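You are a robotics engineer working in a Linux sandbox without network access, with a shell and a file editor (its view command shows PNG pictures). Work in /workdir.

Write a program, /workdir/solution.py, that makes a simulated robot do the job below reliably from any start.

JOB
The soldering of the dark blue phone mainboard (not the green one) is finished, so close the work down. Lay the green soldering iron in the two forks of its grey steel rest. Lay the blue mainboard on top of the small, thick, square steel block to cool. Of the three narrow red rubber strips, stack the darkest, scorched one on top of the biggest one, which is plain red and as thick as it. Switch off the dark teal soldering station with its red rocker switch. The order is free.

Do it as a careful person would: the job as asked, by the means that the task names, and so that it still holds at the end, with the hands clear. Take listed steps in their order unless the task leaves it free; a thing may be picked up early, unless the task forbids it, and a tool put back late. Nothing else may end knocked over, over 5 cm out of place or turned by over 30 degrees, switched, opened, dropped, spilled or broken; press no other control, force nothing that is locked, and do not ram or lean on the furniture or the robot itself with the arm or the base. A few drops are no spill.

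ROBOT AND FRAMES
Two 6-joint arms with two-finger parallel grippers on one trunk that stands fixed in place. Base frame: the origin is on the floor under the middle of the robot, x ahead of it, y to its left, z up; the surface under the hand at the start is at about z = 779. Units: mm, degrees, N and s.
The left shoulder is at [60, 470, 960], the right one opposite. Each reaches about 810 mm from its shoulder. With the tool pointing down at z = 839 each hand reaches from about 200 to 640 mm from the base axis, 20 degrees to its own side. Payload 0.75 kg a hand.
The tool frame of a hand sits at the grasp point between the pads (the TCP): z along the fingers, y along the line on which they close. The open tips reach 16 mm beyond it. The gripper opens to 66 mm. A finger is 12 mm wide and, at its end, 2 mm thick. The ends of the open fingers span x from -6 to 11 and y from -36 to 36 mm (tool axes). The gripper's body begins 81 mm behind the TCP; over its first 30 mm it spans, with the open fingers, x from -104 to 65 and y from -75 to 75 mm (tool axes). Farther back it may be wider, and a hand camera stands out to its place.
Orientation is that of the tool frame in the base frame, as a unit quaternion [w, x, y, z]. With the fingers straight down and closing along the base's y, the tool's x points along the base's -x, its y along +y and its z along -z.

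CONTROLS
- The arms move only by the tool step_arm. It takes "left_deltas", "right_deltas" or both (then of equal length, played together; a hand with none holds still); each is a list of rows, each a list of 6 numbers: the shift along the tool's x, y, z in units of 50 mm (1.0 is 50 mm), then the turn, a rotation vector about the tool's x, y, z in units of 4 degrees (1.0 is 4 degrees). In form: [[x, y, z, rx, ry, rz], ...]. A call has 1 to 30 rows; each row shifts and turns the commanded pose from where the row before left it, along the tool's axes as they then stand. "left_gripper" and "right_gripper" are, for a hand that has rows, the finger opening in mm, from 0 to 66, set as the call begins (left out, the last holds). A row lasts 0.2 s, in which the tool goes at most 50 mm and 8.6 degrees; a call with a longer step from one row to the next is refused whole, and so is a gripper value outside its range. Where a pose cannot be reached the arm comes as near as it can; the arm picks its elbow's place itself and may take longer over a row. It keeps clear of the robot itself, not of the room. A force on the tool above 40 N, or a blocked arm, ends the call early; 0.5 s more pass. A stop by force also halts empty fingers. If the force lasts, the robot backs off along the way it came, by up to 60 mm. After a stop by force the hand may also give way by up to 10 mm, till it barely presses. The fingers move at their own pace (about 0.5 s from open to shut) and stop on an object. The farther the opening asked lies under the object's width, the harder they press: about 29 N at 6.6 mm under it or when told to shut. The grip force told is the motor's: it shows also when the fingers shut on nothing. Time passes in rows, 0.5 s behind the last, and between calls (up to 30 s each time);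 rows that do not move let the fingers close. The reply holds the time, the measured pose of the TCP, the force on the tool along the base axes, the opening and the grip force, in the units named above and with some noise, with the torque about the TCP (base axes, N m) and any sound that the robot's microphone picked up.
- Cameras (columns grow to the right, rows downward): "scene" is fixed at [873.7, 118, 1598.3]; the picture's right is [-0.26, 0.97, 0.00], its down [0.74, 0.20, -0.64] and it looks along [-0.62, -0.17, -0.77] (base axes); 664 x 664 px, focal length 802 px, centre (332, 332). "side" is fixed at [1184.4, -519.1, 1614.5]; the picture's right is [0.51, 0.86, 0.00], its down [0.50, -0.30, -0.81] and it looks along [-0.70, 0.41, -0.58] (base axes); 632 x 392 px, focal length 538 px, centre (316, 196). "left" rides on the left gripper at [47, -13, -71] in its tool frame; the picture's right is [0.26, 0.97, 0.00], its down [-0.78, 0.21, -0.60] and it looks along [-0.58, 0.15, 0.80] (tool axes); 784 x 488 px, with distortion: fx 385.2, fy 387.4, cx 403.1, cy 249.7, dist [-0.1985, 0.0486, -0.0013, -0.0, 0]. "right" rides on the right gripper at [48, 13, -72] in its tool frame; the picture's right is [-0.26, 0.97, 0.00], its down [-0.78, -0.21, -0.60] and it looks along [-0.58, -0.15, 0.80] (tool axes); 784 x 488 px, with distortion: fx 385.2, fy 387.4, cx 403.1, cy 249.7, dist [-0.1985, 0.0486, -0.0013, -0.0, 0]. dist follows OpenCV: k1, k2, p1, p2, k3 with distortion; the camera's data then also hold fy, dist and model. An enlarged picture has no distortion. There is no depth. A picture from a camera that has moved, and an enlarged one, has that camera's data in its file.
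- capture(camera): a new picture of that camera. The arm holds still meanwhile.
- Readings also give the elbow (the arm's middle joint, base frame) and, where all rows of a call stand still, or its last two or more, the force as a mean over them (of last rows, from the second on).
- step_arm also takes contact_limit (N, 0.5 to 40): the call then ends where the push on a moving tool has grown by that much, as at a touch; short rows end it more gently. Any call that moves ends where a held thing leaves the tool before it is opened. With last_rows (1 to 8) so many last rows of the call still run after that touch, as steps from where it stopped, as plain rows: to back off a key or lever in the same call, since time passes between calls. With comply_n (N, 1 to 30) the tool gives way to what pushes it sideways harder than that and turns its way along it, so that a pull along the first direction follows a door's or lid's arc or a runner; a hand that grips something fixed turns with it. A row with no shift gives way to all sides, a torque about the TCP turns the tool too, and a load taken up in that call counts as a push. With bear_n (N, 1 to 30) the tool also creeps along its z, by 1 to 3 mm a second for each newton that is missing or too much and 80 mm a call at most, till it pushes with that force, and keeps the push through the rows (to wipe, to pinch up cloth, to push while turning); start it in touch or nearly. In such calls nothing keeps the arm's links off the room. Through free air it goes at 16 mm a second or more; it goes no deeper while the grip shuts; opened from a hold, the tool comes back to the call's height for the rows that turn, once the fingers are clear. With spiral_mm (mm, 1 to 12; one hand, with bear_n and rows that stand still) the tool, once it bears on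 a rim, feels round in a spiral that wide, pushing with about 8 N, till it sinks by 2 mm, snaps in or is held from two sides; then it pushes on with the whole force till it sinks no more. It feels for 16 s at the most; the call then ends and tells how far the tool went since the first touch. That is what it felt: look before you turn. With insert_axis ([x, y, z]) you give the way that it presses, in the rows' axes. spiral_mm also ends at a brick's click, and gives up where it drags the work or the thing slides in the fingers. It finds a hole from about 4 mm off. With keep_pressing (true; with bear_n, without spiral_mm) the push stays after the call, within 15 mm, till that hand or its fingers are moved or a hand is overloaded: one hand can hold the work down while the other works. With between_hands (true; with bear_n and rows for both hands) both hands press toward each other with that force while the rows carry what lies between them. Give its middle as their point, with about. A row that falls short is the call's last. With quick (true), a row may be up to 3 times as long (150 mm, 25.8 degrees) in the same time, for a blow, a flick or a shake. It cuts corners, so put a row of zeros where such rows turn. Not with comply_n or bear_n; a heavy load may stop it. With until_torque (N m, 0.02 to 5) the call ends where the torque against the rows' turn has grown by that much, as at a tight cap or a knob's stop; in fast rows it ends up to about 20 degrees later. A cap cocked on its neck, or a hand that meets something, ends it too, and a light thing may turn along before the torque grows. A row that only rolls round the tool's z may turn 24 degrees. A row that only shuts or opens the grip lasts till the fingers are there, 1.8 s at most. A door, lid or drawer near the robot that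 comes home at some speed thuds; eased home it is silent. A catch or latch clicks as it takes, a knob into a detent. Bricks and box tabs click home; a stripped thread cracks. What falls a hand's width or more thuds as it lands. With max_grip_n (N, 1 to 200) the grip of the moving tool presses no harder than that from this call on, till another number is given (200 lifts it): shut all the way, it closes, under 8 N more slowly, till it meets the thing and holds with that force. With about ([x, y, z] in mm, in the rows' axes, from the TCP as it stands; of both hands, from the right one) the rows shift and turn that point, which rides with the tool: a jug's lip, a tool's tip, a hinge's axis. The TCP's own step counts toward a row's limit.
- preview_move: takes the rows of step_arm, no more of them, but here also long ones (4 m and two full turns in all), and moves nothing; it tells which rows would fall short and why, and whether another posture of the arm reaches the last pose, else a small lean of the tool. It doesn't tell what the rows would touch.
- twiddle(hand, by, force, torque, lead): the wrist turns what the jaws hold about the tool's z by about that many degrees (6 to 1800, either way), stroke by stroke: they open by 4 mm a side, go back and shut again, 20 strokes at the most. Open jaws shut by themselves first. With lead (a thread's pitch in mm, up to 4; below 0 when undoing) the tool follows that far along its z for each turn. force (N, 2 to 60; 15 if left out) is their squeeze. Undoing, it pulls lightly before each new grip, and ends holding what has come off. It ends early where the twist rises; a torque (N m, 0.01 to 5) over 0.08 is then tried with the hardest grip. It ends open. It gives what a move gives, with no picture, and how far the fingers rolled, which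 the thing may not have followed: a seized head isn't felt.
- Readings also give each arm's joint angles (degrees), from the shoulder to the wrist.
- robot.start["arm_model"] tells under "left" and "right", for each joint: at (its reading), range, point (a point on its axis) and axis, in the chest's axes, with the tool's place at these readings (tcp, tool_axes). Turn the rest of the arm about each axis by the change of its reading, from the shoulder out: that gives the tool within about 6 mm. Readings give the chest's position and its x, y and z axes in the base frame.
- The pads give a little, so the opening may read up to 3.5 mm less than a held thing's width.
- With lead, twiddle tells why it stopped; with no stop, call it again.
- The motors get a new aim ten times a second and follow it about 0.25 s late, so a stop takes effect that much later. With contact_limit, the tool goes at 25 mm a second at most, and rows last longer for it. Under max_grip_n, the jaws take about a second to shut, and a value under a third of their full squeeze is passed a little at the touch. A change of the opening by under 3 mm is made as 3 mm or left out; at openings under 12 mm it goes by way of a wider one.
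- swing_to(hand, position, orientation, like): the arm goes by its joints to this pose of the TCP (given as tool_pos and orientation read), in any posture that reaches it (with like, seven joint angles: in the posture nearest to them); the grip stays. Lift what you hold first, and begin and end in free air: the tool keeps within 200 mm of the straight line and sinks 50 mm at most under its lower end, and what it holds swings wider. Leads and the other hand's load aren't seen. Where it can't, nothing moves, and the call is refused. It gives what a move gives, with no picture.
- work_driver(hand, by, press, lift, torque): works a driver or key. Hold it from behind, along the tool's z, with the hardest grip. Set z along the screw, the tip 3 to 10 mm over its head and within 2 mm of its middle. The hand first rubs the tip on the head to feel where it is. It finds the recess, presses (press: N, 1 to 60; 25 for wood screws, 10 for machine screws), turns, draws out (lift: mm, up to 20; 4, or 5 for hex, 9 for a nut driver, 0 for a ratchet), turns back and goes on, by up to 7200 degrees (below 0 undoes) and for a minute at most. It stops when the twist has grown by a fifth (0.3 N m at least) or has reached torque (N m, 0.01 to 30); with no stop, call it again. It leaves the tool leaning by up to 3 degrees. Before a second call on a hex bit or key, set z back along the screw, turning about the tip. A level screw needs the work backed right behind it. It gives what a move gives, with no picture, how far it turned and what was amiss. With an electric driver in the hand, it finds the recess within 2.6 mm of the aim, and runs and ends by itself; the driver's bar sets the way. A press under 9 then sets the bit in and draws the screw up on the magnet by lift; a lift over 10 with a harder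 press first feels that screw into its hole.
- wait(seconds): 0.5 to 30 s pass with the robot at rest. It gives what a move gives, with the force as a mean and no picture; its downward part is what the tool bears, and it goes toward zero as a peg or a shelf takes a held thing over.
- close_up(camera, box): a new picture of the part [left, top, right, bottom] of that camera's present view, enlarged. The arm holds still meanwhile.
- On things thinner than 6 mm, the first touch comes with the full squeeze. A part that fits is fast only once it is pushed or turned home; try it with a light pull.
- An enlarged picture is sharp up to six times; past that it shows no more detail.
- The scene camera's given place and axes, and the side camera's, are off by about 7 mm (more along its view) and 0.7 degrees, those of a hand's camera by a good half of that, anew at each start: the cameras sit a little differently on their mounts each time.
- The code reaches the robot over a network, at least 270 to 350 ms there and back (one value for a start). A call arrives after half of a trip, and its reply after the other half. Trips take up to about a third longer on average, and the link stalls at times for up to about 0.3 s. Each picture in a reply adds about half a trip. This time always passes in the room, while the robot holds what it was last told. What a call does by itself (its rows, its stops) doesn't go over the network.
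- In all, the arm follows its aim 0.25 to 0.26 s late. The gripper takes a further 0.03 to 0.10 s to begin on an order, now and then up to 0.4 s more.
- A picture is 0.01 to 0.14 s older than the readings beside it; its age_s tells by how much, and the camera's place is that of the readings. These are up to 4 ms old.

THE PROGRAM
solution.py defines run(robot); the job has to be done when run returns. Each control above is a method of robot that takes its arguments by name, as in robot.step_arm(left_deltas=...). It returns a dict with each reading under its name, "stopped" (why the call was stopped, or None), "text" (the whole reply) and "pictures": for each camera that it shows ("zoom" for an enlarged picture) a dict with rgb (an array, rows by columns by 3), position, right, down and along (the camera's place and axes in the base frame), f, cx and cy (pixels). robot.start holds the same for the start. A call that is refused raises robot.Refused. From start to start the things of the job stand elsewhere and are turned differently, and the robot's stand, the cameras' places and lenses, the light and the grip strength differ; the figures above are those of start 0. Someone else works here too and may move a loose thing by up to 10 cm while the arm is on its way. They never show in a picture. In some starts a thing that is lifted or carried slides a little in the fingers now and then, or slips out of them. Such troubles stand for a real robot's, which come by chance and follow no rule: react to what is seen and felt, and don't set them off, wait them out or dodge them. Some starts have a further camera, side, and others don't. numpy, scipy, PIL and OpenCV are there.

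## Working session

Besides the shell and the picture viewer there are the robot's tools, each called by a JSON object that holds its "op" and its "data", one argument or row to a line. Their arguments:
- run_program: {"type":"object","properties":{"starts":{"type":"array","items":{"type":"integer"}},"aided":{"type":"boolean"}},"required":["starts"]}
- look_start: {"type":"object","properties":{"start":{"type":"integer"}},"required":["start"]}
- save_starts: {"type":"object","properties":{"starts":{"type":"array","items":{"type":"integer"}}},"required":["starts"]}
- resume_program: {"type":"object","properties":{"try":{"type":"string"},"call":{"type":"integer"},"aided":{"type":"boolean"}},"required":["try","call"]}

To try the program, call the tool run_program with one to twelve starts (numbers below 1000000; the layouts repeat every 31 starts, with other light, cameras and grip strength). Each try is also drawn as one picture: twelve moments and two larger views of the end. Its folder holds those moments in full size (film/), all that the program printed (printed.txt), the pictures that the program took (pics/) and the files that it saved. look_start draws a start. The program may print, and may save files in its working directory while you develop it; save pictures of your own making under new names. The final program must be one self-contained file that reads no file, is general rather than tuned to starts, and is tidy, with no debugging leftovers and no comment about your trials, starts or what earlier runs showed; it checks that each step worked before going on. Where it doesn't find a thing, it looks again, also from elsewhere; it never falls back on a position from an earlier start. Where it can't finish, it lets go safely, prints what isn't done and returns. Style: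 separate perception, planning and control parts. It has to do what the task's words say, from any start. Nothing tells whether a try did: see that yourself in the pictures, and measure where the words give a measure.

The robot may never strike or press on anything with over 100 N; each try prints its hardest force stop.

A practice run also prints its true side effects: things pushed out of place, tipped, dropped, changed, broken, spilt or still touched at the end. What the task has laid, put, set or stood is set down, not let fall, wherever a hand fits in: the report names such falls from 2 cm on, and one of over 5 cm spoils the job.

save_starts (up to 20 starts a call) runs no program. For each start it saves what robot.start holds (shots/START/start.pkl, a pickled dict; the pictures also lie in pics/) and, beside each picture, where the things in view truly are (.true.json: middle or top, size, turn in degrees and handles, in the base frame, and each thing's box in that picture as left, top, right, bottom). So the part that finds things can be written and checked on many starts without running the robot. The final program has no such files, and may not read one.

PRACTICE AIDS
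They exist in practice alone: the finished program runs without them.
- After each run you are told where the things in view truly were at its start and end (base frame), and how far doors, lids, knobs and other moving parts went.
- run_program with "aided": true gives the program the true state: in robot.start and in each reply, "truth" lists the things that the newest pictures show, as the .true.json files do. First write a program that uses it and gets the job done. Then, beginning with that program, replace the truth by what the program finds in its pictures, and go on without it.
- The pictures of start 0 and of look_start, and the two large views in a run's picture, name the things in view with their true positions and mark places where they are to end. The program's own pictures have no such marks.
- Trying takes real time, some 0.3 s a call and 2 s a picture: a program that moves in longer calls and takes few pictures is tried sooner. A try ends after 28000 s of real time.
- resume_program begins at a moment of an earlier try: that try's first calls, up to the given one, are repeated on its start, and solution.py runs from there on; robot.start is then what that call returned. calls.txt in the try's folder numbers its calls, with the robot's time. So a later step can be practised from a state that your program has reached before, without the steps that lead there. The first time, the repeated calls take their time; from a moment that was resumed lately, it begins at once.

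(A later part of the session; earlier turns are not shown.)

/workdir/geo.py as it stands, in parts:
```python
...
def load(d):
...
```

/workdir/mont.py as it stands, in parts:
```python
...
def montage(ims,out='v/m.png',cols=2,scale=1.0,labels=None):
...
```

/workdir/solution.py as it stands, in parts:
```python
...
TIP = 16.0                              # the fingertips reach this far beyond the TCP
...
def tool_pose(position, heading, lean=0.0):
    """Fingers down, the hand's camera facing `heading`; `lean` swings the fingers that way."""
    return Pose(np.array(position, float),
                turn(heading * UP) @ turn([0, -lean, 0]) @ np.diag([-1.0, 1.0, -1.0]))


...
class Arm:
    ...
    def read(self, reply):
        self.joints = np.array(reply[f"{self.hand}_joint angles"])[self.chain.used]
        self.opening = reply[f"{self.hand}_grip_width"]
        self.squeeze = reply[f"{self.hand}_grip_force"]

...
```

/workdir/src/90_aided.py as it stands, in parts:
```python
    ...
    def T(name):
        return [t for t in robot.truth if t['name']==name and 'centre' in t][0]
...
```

```bash
cd /workdir && cat src/50_control.py src/90_aided.py src/99_log.py; cat geo.py mont.py tab.py tloc.py
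```

```text
# ======================================================================================
# Control
# ======================================================================================

class Arm:
    """Moves one arm to true poses, leading each joint by as much as its friction holds it back."""
    FRICTION = np.array([0.2, 1.05, 0.55, 0.15, 0.3, 0.2])
    SAG = np.array([0.0, -0.45, 0.0, 0.0, -0.05, 0.0])

    def __init__(self, robot, hand):
        self.robot, self.hand = robot, hand
        self.chain = Chain(robot.start["arm_model"][hand], np.array(robot.start["chest position"]))
        self.offsets = np.zeros(6)
        self.read(robot.start)
        self.aim, self.sag = self.joints.copy(), self.SAG.copy()

    def read(self, reply):
        self.joints = np.array(reply[f"{self.hand}_joint angles"])[self.chain.used]
        self.opening = reply[f"{self.hand}_grip_width"]
        self.squeeze = reply[f"{self.hand}_grip_force"]

    @property
    def pose(self):
        return self.chain.pose(self.joints + self.offsets)

    def joints_for(self, goal):
        """The true joint angles at `goal` with the elbow up and the wrist unflipped, or None."""
        sight = bearing(goal.p - self.chain.pivots[0]) - bearing(self.chain.tool.p - self.chain.pivots[0])
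        seed = self.chain.home.copy()
        seed[0] += wrap(sight) * self.chain.axes[0, 2]
        twist = turn_vector(goal.R @ self.chain.pose(seed).R.T)[2]
        seed[5] = wrap(seed[5] + twist * np.sign(self.chain.axes[5, 2]))
        return self.chain.solve(goal, seed)

    def reaches(self, goal):
        joints = self.joints_for(goal)
        return joints is not None and joints[2] > 22 and abs(joints[5]) < 165

    @staticmethod
    def between(start, end, share):
        """The pose part of the way from `start` to `end`; the heading never passes through 180."""
        swing = bearing(-end.R[:, 0]) - bearing(-start.R[:, 0])
        rest = turn_vector(start.R.T @ turn(-swing * UP) @ end.R)
        return Pose(start.p + share * (end.p - start.p), turn(share * swing * UP) @ start.R @ turn(share * rest))

    def rows(self, aim, pace):
        start, end = self.chain.pose(self.aim), self.chain.pose(aim)
        angle = 50 * np.linalg.norm(self.between(start, end, 0.02).minus(start)[3:])
        count = int(np.ceil(max(np.linalg.norm(end.p - start.p) / pace, angle / min(7.5, pace / 3), 1)))
        shares = np.linspace(0, 1, count + 1)
        if count > 2:
            shares = np.r_[shares[:-1], 1 - np.array([0.45, 0.15, 0]) / count]
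        poses = [self.between(start, end, share) for share in shares]
        steps = [a.inverse() @ b for a, b in zip(poses, poses[1:])]
        return [np.r_[step.p / 50, turn_vector(step.R) / 4].tolist() for step in steps]

    def send(self, rows, **options):
        """Plays the rows; False if the robot cut them short."""
        for first in range(0, len(rows), 30):
            reply = self.robot.step_arm(**{f"{self.hand}_deltas": rows[first:first + 30]}, **options)
            self.read(reply)
            if reply["stopped"] or "out of reach" in reply["text"]:
                self.aim, self.sag = self.joints + self.SAG, self.SAG.copy()
                return False
        return True

    def move(self, goal, pace=35.0, opening=None, free=True):
        """One straight move at `pace` mm a row. In a free move the lead is learnt anew."""
        target = self.joints_for(goal)
        if target is None:
            raise Failed(f"the {self.hand} hand cannot reach {goal.p.round()}")
        before = self.joints
        travel = target - self.offsets - before
        nearly = self.chain.solve(self.between(self.pose, goal, 0.9), target)
        sense = np.sign(travel if nearly is None else target - nearly)
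        lead = np.where(np.abs(travel) > 0.08, self.sag + sense * self.FRICTION, self.aim - before)
        aim = target - self.offsets + lead
        options = {} if opening is None else {f"{self.hand}_gripper": float(opening)}
        if not self.send(self.rows(aim, pace), **options):
            return False
        self.aim = aim
        if free:
            lag = aim - self.joints - self.sag
            slid = (self.joints - before) * sense > 0.15
            beyond = lag - np.clip(lag, -self.FRICTION, self.FRICTION)
            self.sag += np.where(slid, 0.7 * (lag - sense * self.FRICTION), beyond)
        return True

    def settle(self, goal, pace=20.0, opening=None, within=1.0):
        """Moves to `goal` and corrects until the fingertips are over it and level."""
        for _ in range(4):
            self.move(goal, pace, opening)
            error = goal.minus(self.pose)
            tips = goal.outer(TIP * UP) - self.pose.outer(TIP * UP)
            if np.hypot(*tips[:2]) < within and abs(tips[2]) < 3 * within and np.abs(error[3:]).max() < 0.8 * within:
                break
            pace, opening = 6.0, None

    def grip(self, opening, force=200.0):
        options = {f"{self.hand}_gripper": float(opening), "max_grip_n": force}
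        self.send([[0.0] * 6] * 2, **options)


def run(robot):
    arms={h:Arm(robot,h) for h in HANDS}
    def T(name):
        return [t for t in robot.truth if t['name']==name and 'centre' in t][0]
    def show(name):
        t=T(name); note('   ',name,t['centre'],t.get('yaw'),t.get('tilt'),t.get('foot_top_z'),t.get('now'))
    for h,s in(('left',1),('right',-1)): arms[h].move(tool_pose([250,s*620,1120],-s*0),45)
    sv=[View.of(robot.capture(camera='scene')['pictures']['scene'])]
    o=np.array(T('soldering iron')['centre'])-[321,3,795]
    for P in [[360,-160,790],[380,0,790],[380,170,790],[600,-100,800]]:
        u,v=sv[0].project(np.array(P)+o); w=130*sv[0].focal[0]/np.linalg.norm(np.array(P)+o-sv[0].pose.p); u,v=np.clip([u,v],w,664-w)
        sv.append(View.of(robot.close_up(camera='scene',box=[int(u-w),int(v-w),int(u+w),int(v+w)])['pictures']['zoom']))
    loc=Localiser(Landmarks(sv,[200,700,-350,350]),{h:a.chain for h,a in arms.items()})
    for h,a in arms.items(): a.offsets=loc.offsets[h]
    def cap(a): return View.of(robot.capture(camera=a.hand)['pictures'][a.hand])
    def add(a,j,v,w):
        v.hidden=finger_mask(v.at(loc.mounts[a.hand]),w); s=loc.add(a.hand,j,v); note('  shot',a.hand,s.agreed,len(s.marks),s.view.pose.minus(loc.camera_pose(a.hand,j))); return s
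    def look(a): return add(a,a.joints,cap(a),a.opening)
    def survey(a,poses):
        S=[]
        for p in poses: a.move(p); S.append((a.joints,cap(a)))
        vs=[v for _,v in S]; loc.mounts[a.hand]=fit_mount([vs[0].at(a.chain.pose(S[0][0]).inverse()@vs[0].pose)]+vs[1:],66)
        for j,v in S: add(a,j,v,66)
    L,R=arms['left'],arms['right']
    R.move(tool_pose(np.array([340,-150,1000])+o,40))
    survey(R,[tool_pose(np.array([340,-110,930])+o,70),tool_pose(np.array([330,-30,890])+o,80),tool_pose(np.array([320,-10,910])+o,30)])
    def rep(a,g,tag): note(tag,g.minus(a.pose),a.opening,a.squeeze)
    def pick(a,name,grasp,opening,force):
        up=grasp.shifted(35*UP); a.move(up.shifted(35*UP),opening=opening); a.settle(up); rep(a,up,'pre'); look(a); show(name)
        a.move(grasp.shifted(12*UP),6); rep(a,grasp.shifted(12*UP),'mid'); a.move(grasp,3,free=False); rep(a,grasp,'down'); a.grip(0,force); rep(a,grasp,'shut'); look(a); show(name)
        a.move(grasp.shifted(45*UP),8); rep(a,grasp.shifted(45*UP),'lift'); look(a); show(name)
    def place(a,name,put,opening,hi=40):
        a.move(put.shifted(hi*UP),20); rep(a,put.shifted(hi*UP),'over'); a.settle(put.shifted((hi-15)*UP)); rep(a,put.shifted((hi-15)*UP),'over2'); look(a); show(name)
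        a.move(put.shifted(10*UP),5); a.move(put,3,free=False); rep(a,put,'put'); look(a); show(name); a.grip(opening); show(name)
        a.move(put.shifted(60*UP),10); look(a); show(name)
    t=T('soldering iron'); hd=t['yaw']+180; c=np.array(t['centre'])-29*direction(hd)
    g=tool_pose([c[0],c[1],PAD_Z+TIP+0.5],hd); g=g.shifted(-g.R[:,0]*2.6)
    pick(R,'soldering iron',g,34,200)
    R.move(g.shifted(55*UP),10)
    t=T('iron rest'); g=tool_pose([t['centre'][0],t['centre'][1],804+TIP-1],t['yaw']+90); g=g.shifted(-g.R[:,0]*2.6)
    place(R,'soldering iron',g,30,42)
    t=T('soldering station switch'); c=np.array(t['pivot'])+[-6,0,7]
    g=tool_pose(c,28,25); g=g.shifted(-g.R@[7.9,0,16])
    R.move(tool_pose(g.p+[-120,-30,80],28,10),opening=66); look(R); R.move(g.shifted(55*UP)); look(R); R.settle(g.shifted(22*UP),opening=0); rep(R,g.shifted(22*UP),'sw'); look(R)
    R.move(g.shifted(6*UP),4); rep(R,g.shifted(6*UP),'sw')
    for d in(2,5,8,11):
        R.move(g.shifted(-d*UP),3,free=False); rep(R,g,'press'); note(robot.last['right_ft_force'],[l for l in robot.last['text'].split('\n') if 'sound' in l or 'hear' in l]); look(R); show('soldering station switch')
        if T('soldering station switch')['now']<0: break
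    R.move(g.shifted(50*UP),10,opening=None); R.grip(66); look(R)
    R.move(tool_pose([330,-450,1050],0))
    L.move(tool_pose(np.array([340,200,1020])+o,-20))
    survey(L,[tool_pose(np.array([320,160,930])+o,0),tool_pose(np.array([380,190,900])+o,-70),tool_pose(np.array([340,90,890])+o,45)])
    t=T('scorched rubber block'); hd=t['yaw']+180; c=np.array(t['centre'])-33*direction(hd)
    g=tool_pose([c[0],c[1],PAD_Z+TIP+0.5],hd); g=g.shifted(-g.R[:,0]*2.6)
    pick(L,'scorched rubber block',g,42,200)
    t=T('long rubber block'); hd=t['yaw']; c=np.array(t['centre'])-33*direction(hd)
    g=tool_pose([c[0],c[1],790+TIP],hd); g=g.shifted(-g.R[:,0]*2.6)
    place(L,'scorched rubber block',g,40,45)
    t=T('blue phone mainboard'); hd=t['yaw']; c=np.array(t['centre'])
    g=tool_pose([c[0],c[1],PAD_Z+TIP-1],hd); g=g.shifted(-g.R[:,0]*2.6)
    pick(L,'blue phone mainboard',g,58,15)
    t=T('steel bench block'); c=np.array(t['centre'])
    g=tool_pose([c[0],c[1],803+TIP-1],hd); g=g.shifted(-g.R[:,0]*2.6)
    place(L,'blue phone mainboard',g,56,35)
    L.move(tool_pose([330,450,1050],0)); robot.capture(camera='scene')


import pickle as _pickle, traceback as _tb
np.set_printoptions(linewidth=200, suppress=True, precision=1)
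_NOTES = open("notes.txt", "w")
_LOG = []
def note(*a):
    print(len(_LOG) - 1, *a, file=_NOTES, flush=True)
class _Tap:
    def __init__(s, r):
        s._r = r; s.start = r.start; s.Refused = r.Refused; s.truth = r.start.get("truth"); s.last = r.start
        _LOG.append(("start", {}, r.start))
    def __getattr__(s, n):
        def f(**k):
            r = getattr(s._r, n)(**k); _LOG.append((n, k, r)); s.last = r
            if r.get("truth"): s.truth = r["truth"]
            if r.get("stopped") or "out of reach" in r["text"]: note("STOP", r.get("stopped"), [l for l in r["text"].split("\n") if "reach" in l])
            return r
        return f
_run = run
def run(robot):
    try:
        _run(_Tap(robot))
    except Exception:
        note(_tb.format_exc()); raise
    finally:
        for n, k, r in _LOG:
            for p in r.get("pictures", {}).values():
                p["rgb"] = cv2.imencode(".png", np.ascontiguousarray(p["rgb"]))[1]
        _pickle.dump(_LOG, open("log.pkl", "wb"))
import numpy as np, cv2, pickle
from scipy.spatial.transform import Rotation as Rot
from mont import montage
def R_of(q): return Rot.from_quat([q[1],q[2],q[3],q[0]]).as_matrix()
class Cam:
    def __init__(s,p):
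        s.rgb=p['rgb']; s.C=np.array(p['position'],float)
        R=np.array([p['right'],p['down'],p['along']],float).T
        u,_,vt=np.linalg.svd(R); s.R=u@vt
        s.f=np.array([p['f'],p.get('fy',p['f'])]); s.c=np.array([p['cx'],p['cy']])
        s.dist=np.array(p.get('dist',[0]*5),float)
    def pix(s,n):
        x,y=n[...,0],n[...,1]; k1,k2,p1,p2,k3=s.dist
        r2=x*x+y*y; g=1+r2*(k1+r2*(k2+r2*k3))
        return np.stack([x*g+2*p1*x*y+p2*(r2+2*x*x),y*g+p1*(r2+2*y*y)+2*p2*x*y],-1)*s.f+s.c
    def project(s,P):
        d=(np.asarray(P,float)-s.C)@s.R
        z=np.maximum(d[...,2:],1e-3)
        return s.pix(np.clip(d[...,:2]/z,-3,3))
    def norm(s,uv):
        uv=np.asarray(uv,float); n=(uv-s.c)/s.f
        for _ in range(30): n=n+(uv-s.pix(n))/s.f
        return n
    def ray(s,uv):
        n=s.norm(uv); return np.concatenate([n,np.ones_like(n[...,:1])],-1)@s.R.T
    def onplane(s,uv,z):
        r=s.ray(uv); return s.C+r*((z-s.C[2])/r[...,2:])
    def ortho(s,x0,x1,y0,y1,z,res):
        X,Y=np.meshgrid(np.arange(x0,x1,res),np.arange(y0,y1,res),indexing='ij')
        uv=s.project(np.dstack([X,Y,np.full_like(X,z,dtype=float)])).astype(np.float32)
        return cv2.remap(s.rgb,uv[...,0],uv[...,1],cv2.INTER_LINEAR)
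def load(d):
    L=pickle.load(open(d+'/log.pkl','rb')); out=[]; last=L[0][2]
    for n,k,r in L:
        for p in r.get('pictures',{}).values():
            if p['rgb'].ndim<3: p['rgb']=cv2.imdecode(p['rgb'],1)
    for i,(n,k,r) in enumerate(L):
        if 'left_tool_pos' in r: last=r
        for c,p in r.get('pictures',{}).items():
            out.append(dict(i=i,cam=k.get('camera',c),zoom=c=='zoom',pic=p,read=last))
    return L,out
import cv2,glob,numpy as np,sys
def montage(ims,out='v/m.png',cols=2,scale=1.0,labels=None):
    H=max(i.shape[0] for i in ims);W=max(i.shape[1] for i in ims)
    rows=(len(ims)+cols-1)//cols
    M=np.zeros((H*rows,W*cols,3),np.uint8)
    for k,i in enumerate(ims):
        if i.ndim==2: i=np.dstack([i]*3)
        y,x=(k//cols)*H,(k%cols)*W
        M[y:y+i.shape[0],x:x+i.shape[1]]=i
        if labels: cv2.putText(M,str(labels[k]),(x+5,y+20),0,0.6,(0,255,255),2)
    if scale!=1: M=cv2.resize(M,None,fx=scale,fy=scale,interpolation=cv2.INTER_AREA)
    cv2.imwrite(out,M)
if __name__=='__main__':
    d=sys.argv[1]; cols=int(sys.argv[2]); scale=float(sys.argv[3])
    fs=[]
    for a in sys.argv[4:]: fs+=sorted(glob.glob(f'{d}/pics/{a}*.png'))
    montage([cv2.imread(f) for f in fs],cols=cols,scale=scale,labels=[f.split('/')[-1][:-4] for f in fs])
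import json,pickle,sys,glob,os
def truth(s):
    T={}
    for c in ['scene','right','left','side']:
        p=f'shots/{s}/pics/000_{c}.true.json'
        if os.path.exists(p):
            for t in json.load(open(p))['things']:
                k=t['name']+(' goal' if 'top' in t else '')
                T.setdefault(k,t)
    return T
if __name__=='__main__':
  names=set()
  for s in range(40):
    T=truth(s); names|=set(T)
    d=pickle.load(open(f'shots/{s}/start.pkl','rb'))
    o=f'{s:2d} '
    for n in ['soldering iron','iron rest','blue phone mainboard','steel bench block','scorched rubber block','long rubber block','wide rubber offcut','soldering station switch']:
        t=T.get(n)
        if t is None: o+=' | --'; continue
        o+=' |%4d %4d %3d %4d'%(*t['centre'],t.get('yaw',0))
    print(o, list(d['pictures']).count('side'))
  print(names)
  for s in range(40):
    d=pickle.load(open(f'shots/{s}/start.pkl','rb'))
    p=d['pictures']
    print(s,d['left_tool_pos'],d['right_tool_pos'],d['chest position'],p['scene']['position'],p['scene']['f'],p['scene']['rgb'].shape,p['left']['f'],p['left']['rgb'].shape, truth(s)['soldering station switch']['axis'], truth(s)['soldering station switch']['now'])
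import glob,sys,time,pickle
exec(''.join(open(f).read() for f in sorted(glob.glob('src/[123]*.py'))))
from geo import load,R_of
np.set_printoptions(linewidth=200,suppress=True,precision=1)
for s in sys.argv[2:]:
    L,P=load(f'runs/005_start{s}'); st=L[0][2]; t0=time.time()
    chains={h:Chain(st['arm_model'][h],np.array(st['chest position'])) for h in HANDS}
    lm=Landmarks([View.of(p['pic']) for p in P if p['cam']=='scene' and p['i']>0],[200,700,-350,350]); loc=Localiser(lm,chains)
    jt=lambda p,h:np.array(p['read'][h+'_joint angles'])[chains[h].used]
    shots=[]
    for h in ['right','left']:
        Q=[p for p in P if p['cam']==h and p['read'][h+'_grip_width']>65]
        vs=[View.of(p['pic']) for p in Q[:5]]; vs[0]=vs[0].at(chains[h].pose(jt(Q[0],h)).inverse()@vs[0].pose)
        loc.mounts[h]=fit_mount(vs,66)
        for p in P:
            if p['cam']!=h: continue
            v=View.of(p['pic']); v.hidden=finger_mask(v.at(loc.mounts[h]),p['read'][h+'_grip_width'])
            pre=loc.camera_pose(h,jt(p,h)); sh=loc.add(h,jt(p,h),v); shots.append((p['i'],sh,sh.view.pose.minus(pre)))
    print(s,'time',round(time.time()-t0),loc.scene_step,loc.offsets)
    E={h:[] for h in HANDS}
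    for i,sh,d in shots:
        tool=sh.view.pose@loc.mounts[sh.hand].inverse(); e=tool.minus(chains[sh.hand].pose(sh.joints+loc.offsets[sh.hand])); E[sh.hand].append(e)
        if sys.argv[1]=='v': print(sh.hand,i,sh.agreed,len(sh.marks),tool.p.round(),e,d)
    for h in HANDS: print('  ',h,np.std(E[h],0).round(2),np.abs(E[h]).max(0),[sh.agreed for _,sh,_ in shots if sh.hand==h])
    pickle.dump((loc.scene_pose().__dict__,[(i,sh.hand,sh.view.pose.__dict__,sh.view.hidden) for i,sh,_ in shots]),open(f'cams{s}.pkl','wb'))
```

```bash
cd /workdir && python3 - <<'E'
import re
s=open('src/90_aided.py').read()
s=s.replace("""        return [t for t in robot.truth if t['name']==name and 'centre' in t][0]""","""        for t in robot.truth:
            if t['name']==name and 'centre' in t: K[name]=t
        return K[name]""")
s=s.replace("    def T(name):","    K={}\n    def T(name):")
s=s.replace("t=T('iron rest'); g=tool_pose([t['centre'][0],t['centre'][1],804+TIP-1],t['yaw']+90)","t=[t for t in robot.truth if t['name']=='iron rest' and 'top' in t][0]; g=tool_pose([t['top'][0],t['top'][1],804+TIP-1],90)")
s=s.replace("    o=np.array(T('soldering iron')['centre'])","    [T(t['name']) for t in robot.truth if 'centre' in t]\n    o=np.array(T('soldering iron')['centre'])")
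open('src/90_aided.py','w').write(s)
E
cat > mk.sh <<'E'
#!/bin/sh
cd /workdir; cat src/10* src/20* src/30* src/50* src/90* src/99* > solution.py
E
chmod +x mk.sh; ./mk.sh; python3 mont.py runs/006_start0 2 0.8 0 >/dev/null; ls runs/006_start0/pics
```

```text
000_left.json
000_left.png
000_right.json
000_right.png
000_scene.json
000_scene.png
000_side.json
000_side.png
004_scene.json
004_scene.png
005_zoom.json
005_zoom.png
006_zoom.json
006_zoom.png
007_zoom.json
007_zoom.png
008_zoom.json
008_zoom.png
012_right.json
012_right.png
014_right.json
014_right.png
017_right.json
017_right.png
022_right.json
022_right.png
027_right.json
027_right.png
030_right.json
030_right.png
```

{"op": "run_program", "data": {
  "starts": [0],
  "aided": true
}}

```text
start 0: the program ran to its end; ended at 190 s after 103 calls; force stops 0; side effects: none; picture: runs/007_start0/film.png
truly, at the start (base frame, mm): soldering iron middle [321.0, 3.0, 795.0], turned -101.0 degrees; iron rest top [347.0, -155.0, 804.0], turned -90.0 degrees; blue phone mainboard middle [324.0, 135.0, 790.0], turned -90.0 degrees; steel bench block middle [331.0, 217.0, 793.0], turned -90.0 degrees; scorched rubber block middle [361.0, 125.0, 792.0], turned -90.0 degrees; long rubber block middle [417.0, 225.0, 787.0], turned 0.0 degrees; soldering station switch middle [606.0, -118.0, 830.0], turned to 12.0 degrees (shut -12.0, open 12.0); iron rest middle [347.0, -155.0, 800.0], turned 0.0 degrees; wide rubber offcut middle [390.0, -54.0, 785.0], turned 0.0 degrees; flat file middle [412.0, -52.0, 789.0], turned -83.0 degrees; tin heat shield middle [392.0, 23.0, 788.0], turned -90.0 degrees; tweezers arm middle [411.0, 23.0, 793.0], turned to -0.0 degrees (shut 0.0, open 5.0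); curved tweezers middle [413.0, 32.0, 792.0], turned -55.0 degrees; black key flex middle [441.0, -50.0, 783.0], turned -94.0 degrees; red soldering pad middle [372.0, 70.0, 785.0], turned -92.0 degrees; charging board middle [353.0, 264.0, 781.0], turned -28.0 degrees
truly, at the end (base frame, mm): soldering iron middle [351.0, -126.0, 810.0], turned -90.0 degrees; iron rest top [347.0, -155.0, 804.0], turned -90.0 degrees; blue phone mainboard middle [331.0, 217.0, 805.0], turned -89.0 degrees; steel bench block middle [331.0, 217.0, 793.0], turned -90.0 degrees; scorched rubber block middle [414.0, 233.0, 794.0], turned -178.0 degrees; long rubber block middle [419.0, 225.0, 787.0], turned 0.0 degrees; soldering station switch middle [606.0, -118.0, 830.0], turned to -12.0 degrees (shut -12.0, open 12.0); heating plate dial middle [355.0, -515.0, 836.0], turned to 0.0 degrees (shut 0.0, open 240.0); white supply lead middle [401.0, 380.0, 844.0]; earbud case lid middle [368.0, 416.0, 823.0], turned to -0.0 degrees (shut 0.0, open 105.0); beige supply lead middle [409.0, 388.0, 840.0]; red supply lead middle [388.0, 390.0, 832.0]; tan supply lead middle [415.0, 378.0, 845.0]; charger switch middle [540.0, 575.0, 987.0], turned to -12.0 degrees (shut -12.0, open 12.0); heating plate switch middle [357.0, -582.0, 827.0], turned to -12.0 degrees (shut -12.0, open 12.0); blue phone middle [388.0, 427.0, 797.0], turned -104.0 degrees
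truly, parts that move: soldering station switch turns from -12 (shut) to 12 (open) degrees: 12 at the start, -12 to 12 on the way, -12 at the end; tweezers arm turns from 0 (shut) to 5 (open) degrees: -0 at the start, -0 to -0 on the way, -0 at the end; heating plate switch turns from -12 (shut) to 12 (open) degrees: -12 at the start, -12 to -12 on the way, -12 at the end; heating plate dial turns from 0 (shut) to 240 (open) degrees: 0 at the start, 0 to 0 on the way, 0 at the end; charger switch turns from -12 (shut) to 12 (open) degrees: -12 at the start, -12 to -12 on the way, -12 at the end; earbud case lid turns from 0 (shut) to 105 (open) degrees: -0 at the start, -0 to -0 on the way, -0 at the end; curing box lid turns from 0 (shut) to 100 (open) degrees: -0 at the start, -0 to -0 on the way, -0 at the end; curing box button slides from 0 (shut) to 2 (open) mm: -0 at the start, -0 to -0 on the way, -0 at the end
```

View /workdir/runs/007_start0/film.png

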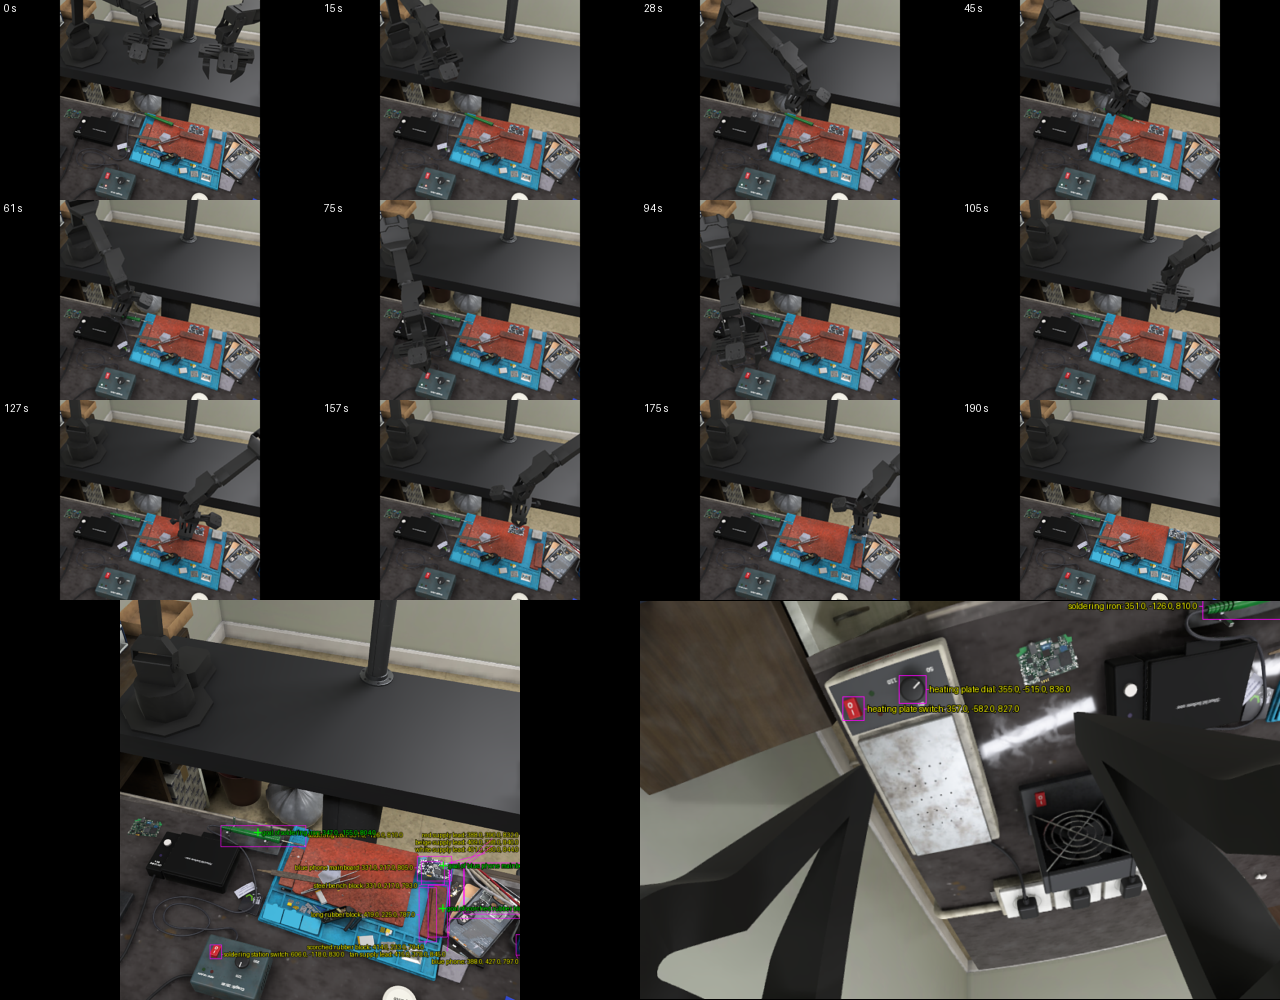

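```bash
cd /workdir && cat runs/007_start0/notes.txt
```

```text
14   shot right 92 107 [ 0.  0.  0. -0.  0.  0.]
14   shot right 90 114 [ 0.  -0.1  0.1 -0.  -0.1 -0. ]
14   shot right 85 98 [-0.1  0.   0.1  0.   0.  -0. ]
18 pre [ 0.6  0.2  1.2  0.  -0.   0.1] 33.9 0.0
19   shot right 100 117 [ 0.5 -0.3 -0.2 -0.  -0.1  0. ]
19     soldering iron [321.0, 3.0, 795.0] -101.0 6 [784.0, 805.0] None
20 mid [-1.5  0.  -2.8 -0.2  0.1  0.3] 33.9 0.0
21 down [-0.7 -0.3 -0.4  0.  -0.   0. ] 33.9 0.0
22 shut [-0.6 -0.2  0.5 -0.1  0.  -0.1] 10.4 28.6
23   shot right 0 38 [0. 0. 0. 0. 0. 0.]
23     soldering iron [326.0, 2.0, 794.0] -102.0 6 [784.0, 805.0] None
24 lift [ 0.5 -0.1  2.9  0.5 -0.2 -0.2] 10.1 29.4
25   shot right 85 104 [ 0.1 -0.2  0.4 -0.  -0.1  0. ]
25     soldering iron [325.0, 2.0, 834.0] -101.0 12 [823.0, 846.0] None
27 over [ 0.8 -0.3 -2.3 -0.9  0.2  0.2] 10.1 29.2
29 over2 [ 0.7  0.   1.2  0.1 -0.  -0.2] 10.1 28.9
30   shot right 0 33 [0. 0. 0. 0. 0. 0.]
30     soldering iron [352.0, -127.0, 832.0] -90.0 12 [820.0, 844.0] None
32 put [-0.3 -0.5 -3.9 -0.2  0.2  0. ] 10.1 29.3
33   shot right 0 21 [0. 0. 0. 0. 0. 0.]
33     soldering iron [354.0, -127.0, 810.0] -90.0 12 [800.0, 820.0] None
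34     soldering iron [351.0, -126.0, 810.0] -90.0 19 [799.0, 821.0] None
36   shot right 65 73 [ 0.1 -0.2  0.2 -0.1 -0.  -0.1]
36     soldering iron [351.0, -126.0, 810.0] -90.0 19 [799.0, 821.0] None
38   shot right 44 64 [-0.4 -0.   0.2 -0.1  0.1  0.1]
40   shot right 0 0 [0. 0. 0. 0. 0. 0.]
42 sw [ 0.6  0.4  1.3  0.  -0.3  0.3] 0.0 23.0
43   shot right 0 4 [0. 0. 0. 0. 0. 0.]
44 sw [-0.4 -0.9 -1.3 -0.1  0.1 -0.2] 0.0 22.9
45 press [-0.2 -0.3 -0.4 -0.3  0.1  0.2] 0.0 22.2
45 [-5.0, -3.3, 7.0] []
46   shot right 0 0 [0. 0. 0. 0. 0. 0.]
46     soldering station switch [606.0, -118.0, 830.0] None None None 11.7
47 press [-1.7 -0.7 -0.7 -0.4  0.6  0.2] 0.0 22.5
47 [13.3, 9.5, 11.6] []
48   shot right 0 0 [0. 0. 0. 0. 0. 0.]
48     soldering station switch [606.0, -118.0, 830.0] None None None 12.0
49 press [-2.1 -0.7  0.  -0.4  0.9  0.1] 0.0 22.6
49 [14.3, 8.4, 13.0] []
50   shot right 0 1 [0. 0. 0. 0. 0. 0.]
50     soldering station switch [606.0, -118.0, 830.0] None None None 12.0
51 press [-2.6 -0.8  0.2 -0.5  1.1  0.1] 0.0 22.9
51 [5.9, 3.5, 12.3] []
52   shot right 0 1 [0. 0. 0. 0. 0. 0.]
52     soldering station switch [606.0, -118.0, 830.0] None None None 12.0
55   shot right 0 0 [0. 0. 0. 0. 0. 0.]
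63   shot left 128 142 [-0.2 -0.1 -0.   0.  -0.   0. ]
63   shot left 102 129 [ 0.5  0.8 -0.1 -0.   0.1 -0. ]
63   shot left 97 118 [ 0.3 -0.9  0.3  0.1 -0.1  0.1]
66 pre [ 0.3 -0.2  0.6 -0.1 -0.  -0.1] 41.9 0.1
67   shot left 60 91 [ 0.2 -0.7  0.2  0.1 -0.1  0. ]
67     scorched rubber block [361.0, 125.0, 792.0] -90.0 0 [788.0, 796.0] None
68 mid [-0.3 -0.3  0.9  0.  -0.   0.3] 41.9 0.1
69 down [ 0.5 -1.4  2.1 -0.2 -0.2 -0.2] 41.9 0.2
70 shut [ 0.3 -1.5  2.1 -0.3 -0.1 -0.3] 23.2 28.6
71   shot left 47 65 [ 0.7 -0.6  0.6  0.  -0.1  0. ]
71     scorched rubber block [361.0, 126.0, 792.0] -89.0 0 [788.0, 797.0] None
72 lift [-0.8  0.4 -1.3  0.   0.  -0.3] 23.2 29.0
73   shot left 51 70 [ 0.5 -0.2  0.5 -0.1 -0.1 -0. ]
73     scorched rubber block [363.0, 123.0, 840.0] -89.0 1 [836.0, 845.0] None
74 over [ 1.3  0.6 -0.8  0.3  0.2  0.2] 23.2 29.0
76 over2 [-0.6  0.6 -0.2 -0.1 -0.4 -0.2] 23.2 29.1
77   shot left 97 120 [-0.5 -0.   0.1  0.1  0.2 -0. ]
77     scorched rubber block [413.0, 227.0, 814.0] -178.0 19 [793.0, 834.0] None
79 put [ 1.5  0.9 -0.1  0.2 -0.2  0.7] 23.2 28.9
80   shot left 50 70 [-0.8 -0.   0.3  0.1  0.1  0. ]
80     scorched rubber block [413.0, 226.0, 794.0] -180.0 0 [790.0, 798.0] None
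81     scorched rubber block [413.0, 233.0, 794.0] -178.0 0 [790.0, 798.0] None
83   shot left 115 144 [-0.7  0.4  0.6  0.   0.  -0. ]
83     scorched rubber block [413.0, 233.0, 794.0] -178.0 0 [790.0, 798.0] None
85 pre [-0.1 -0.2  0.6 -0.1  0.1  0.2] 58.2 0.1
86   shot left 75 82 [ 0.4  0.1 -0.4  0.2  0.1  0.1]
86     blue phone mainboard [324.0, 136.0, 790.0] -90.0 0 [788.0, 792.0] None
87 mid [ 1.6 -0.4  0.3  0.1 -0.2  0.1] 58.2 0.1
88 down [ 0.6  0.4 -0.5  0.1 -0.1  0.1] 58.2 0.5
89 shut [ 2.   0.6 -0.1 -0.  -0.1  0.2] 40.6 13.9
90   shot left 100 133 [ 0.9  0.6  0.2 -0.1  0.2 -0.1]
90     blue phone mainboard [323.0, 136.0, 790.0] -89.0 0 [788.0, 792.0] None
91 lift [-2.3 -0.7 -1.1 -0.2  0.2 -0.4] 40.6 14.3
92   shot left 84 98 [-0.5  0.4  0.1 -0.1 -0.2  0. ]
92     blue phone mainboard [327.0, 137.0, 836.0] -88.0 1 [834.0, 839.0] None
93 over [ 1.   1.1 -1.1  0.5  0.3  0. ] 40.6 13.7
94 over2 [ 0.3 -0.3  0.6  0.   0.1 -0.2] 40.6 13.7
95   shot left 29 44 [-0.3  0.4 -0.3  0.   0.1 -0.1]
95     blue phone mainboard [330.0, 218.0, 823.0] -88.0 1 [821.0, 826.0] None
97 put [ 0.   0.9 -0.4  0.   0.1  0.3] 40.6 14.2
98   shot left 0 34 [0. 0. 0. 0. 0. 0.]
98     blue phone mainboard [331.0, 217.0, 805.0] -89.0 0 [803.0, 807.0] None
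99     blue phone mainboard [331.0, 217.0, 805.0] -89.0 0 [803.0, 807.0] None
101   shot left 77 99 [-0.4  0.   0.5 -0.  -0.1 -0.1]
101     blue phone mainboard [331.0, 217.0, 805.0] -89.0 0 [803.0, 807.0] None
```

```bash
cd /workdir && cat > show.py <<'E'
import sys,cv2
from geo import load
from mont import montage
L,P=load(sys.argv[1]); cols=int(sys.argv[2]); sc=float(sys.argv[3]); want=[int(a) for a in sys.argv[4:]]
Q=[p for p in P if p['i'] in want]
montage([p['pic']['rgb'][...,::-1] for p in Q],cols=cols,scale=sc,labels=[p['i'] for p in Q])
E
python3 show.py runs/007_start0 2 0.9 19 23 25 30 33 36; cp v/m.png v/a.png; python3 show.py runs/007_start0 2 0.9 38 40 43 46 52 55; cp v/m.png v/b.png; python3 show.py runs/007_start0 2 0.9 67 71 73 77 80 83; cp v/m.png v/c.png
```

```text
(no output)
```

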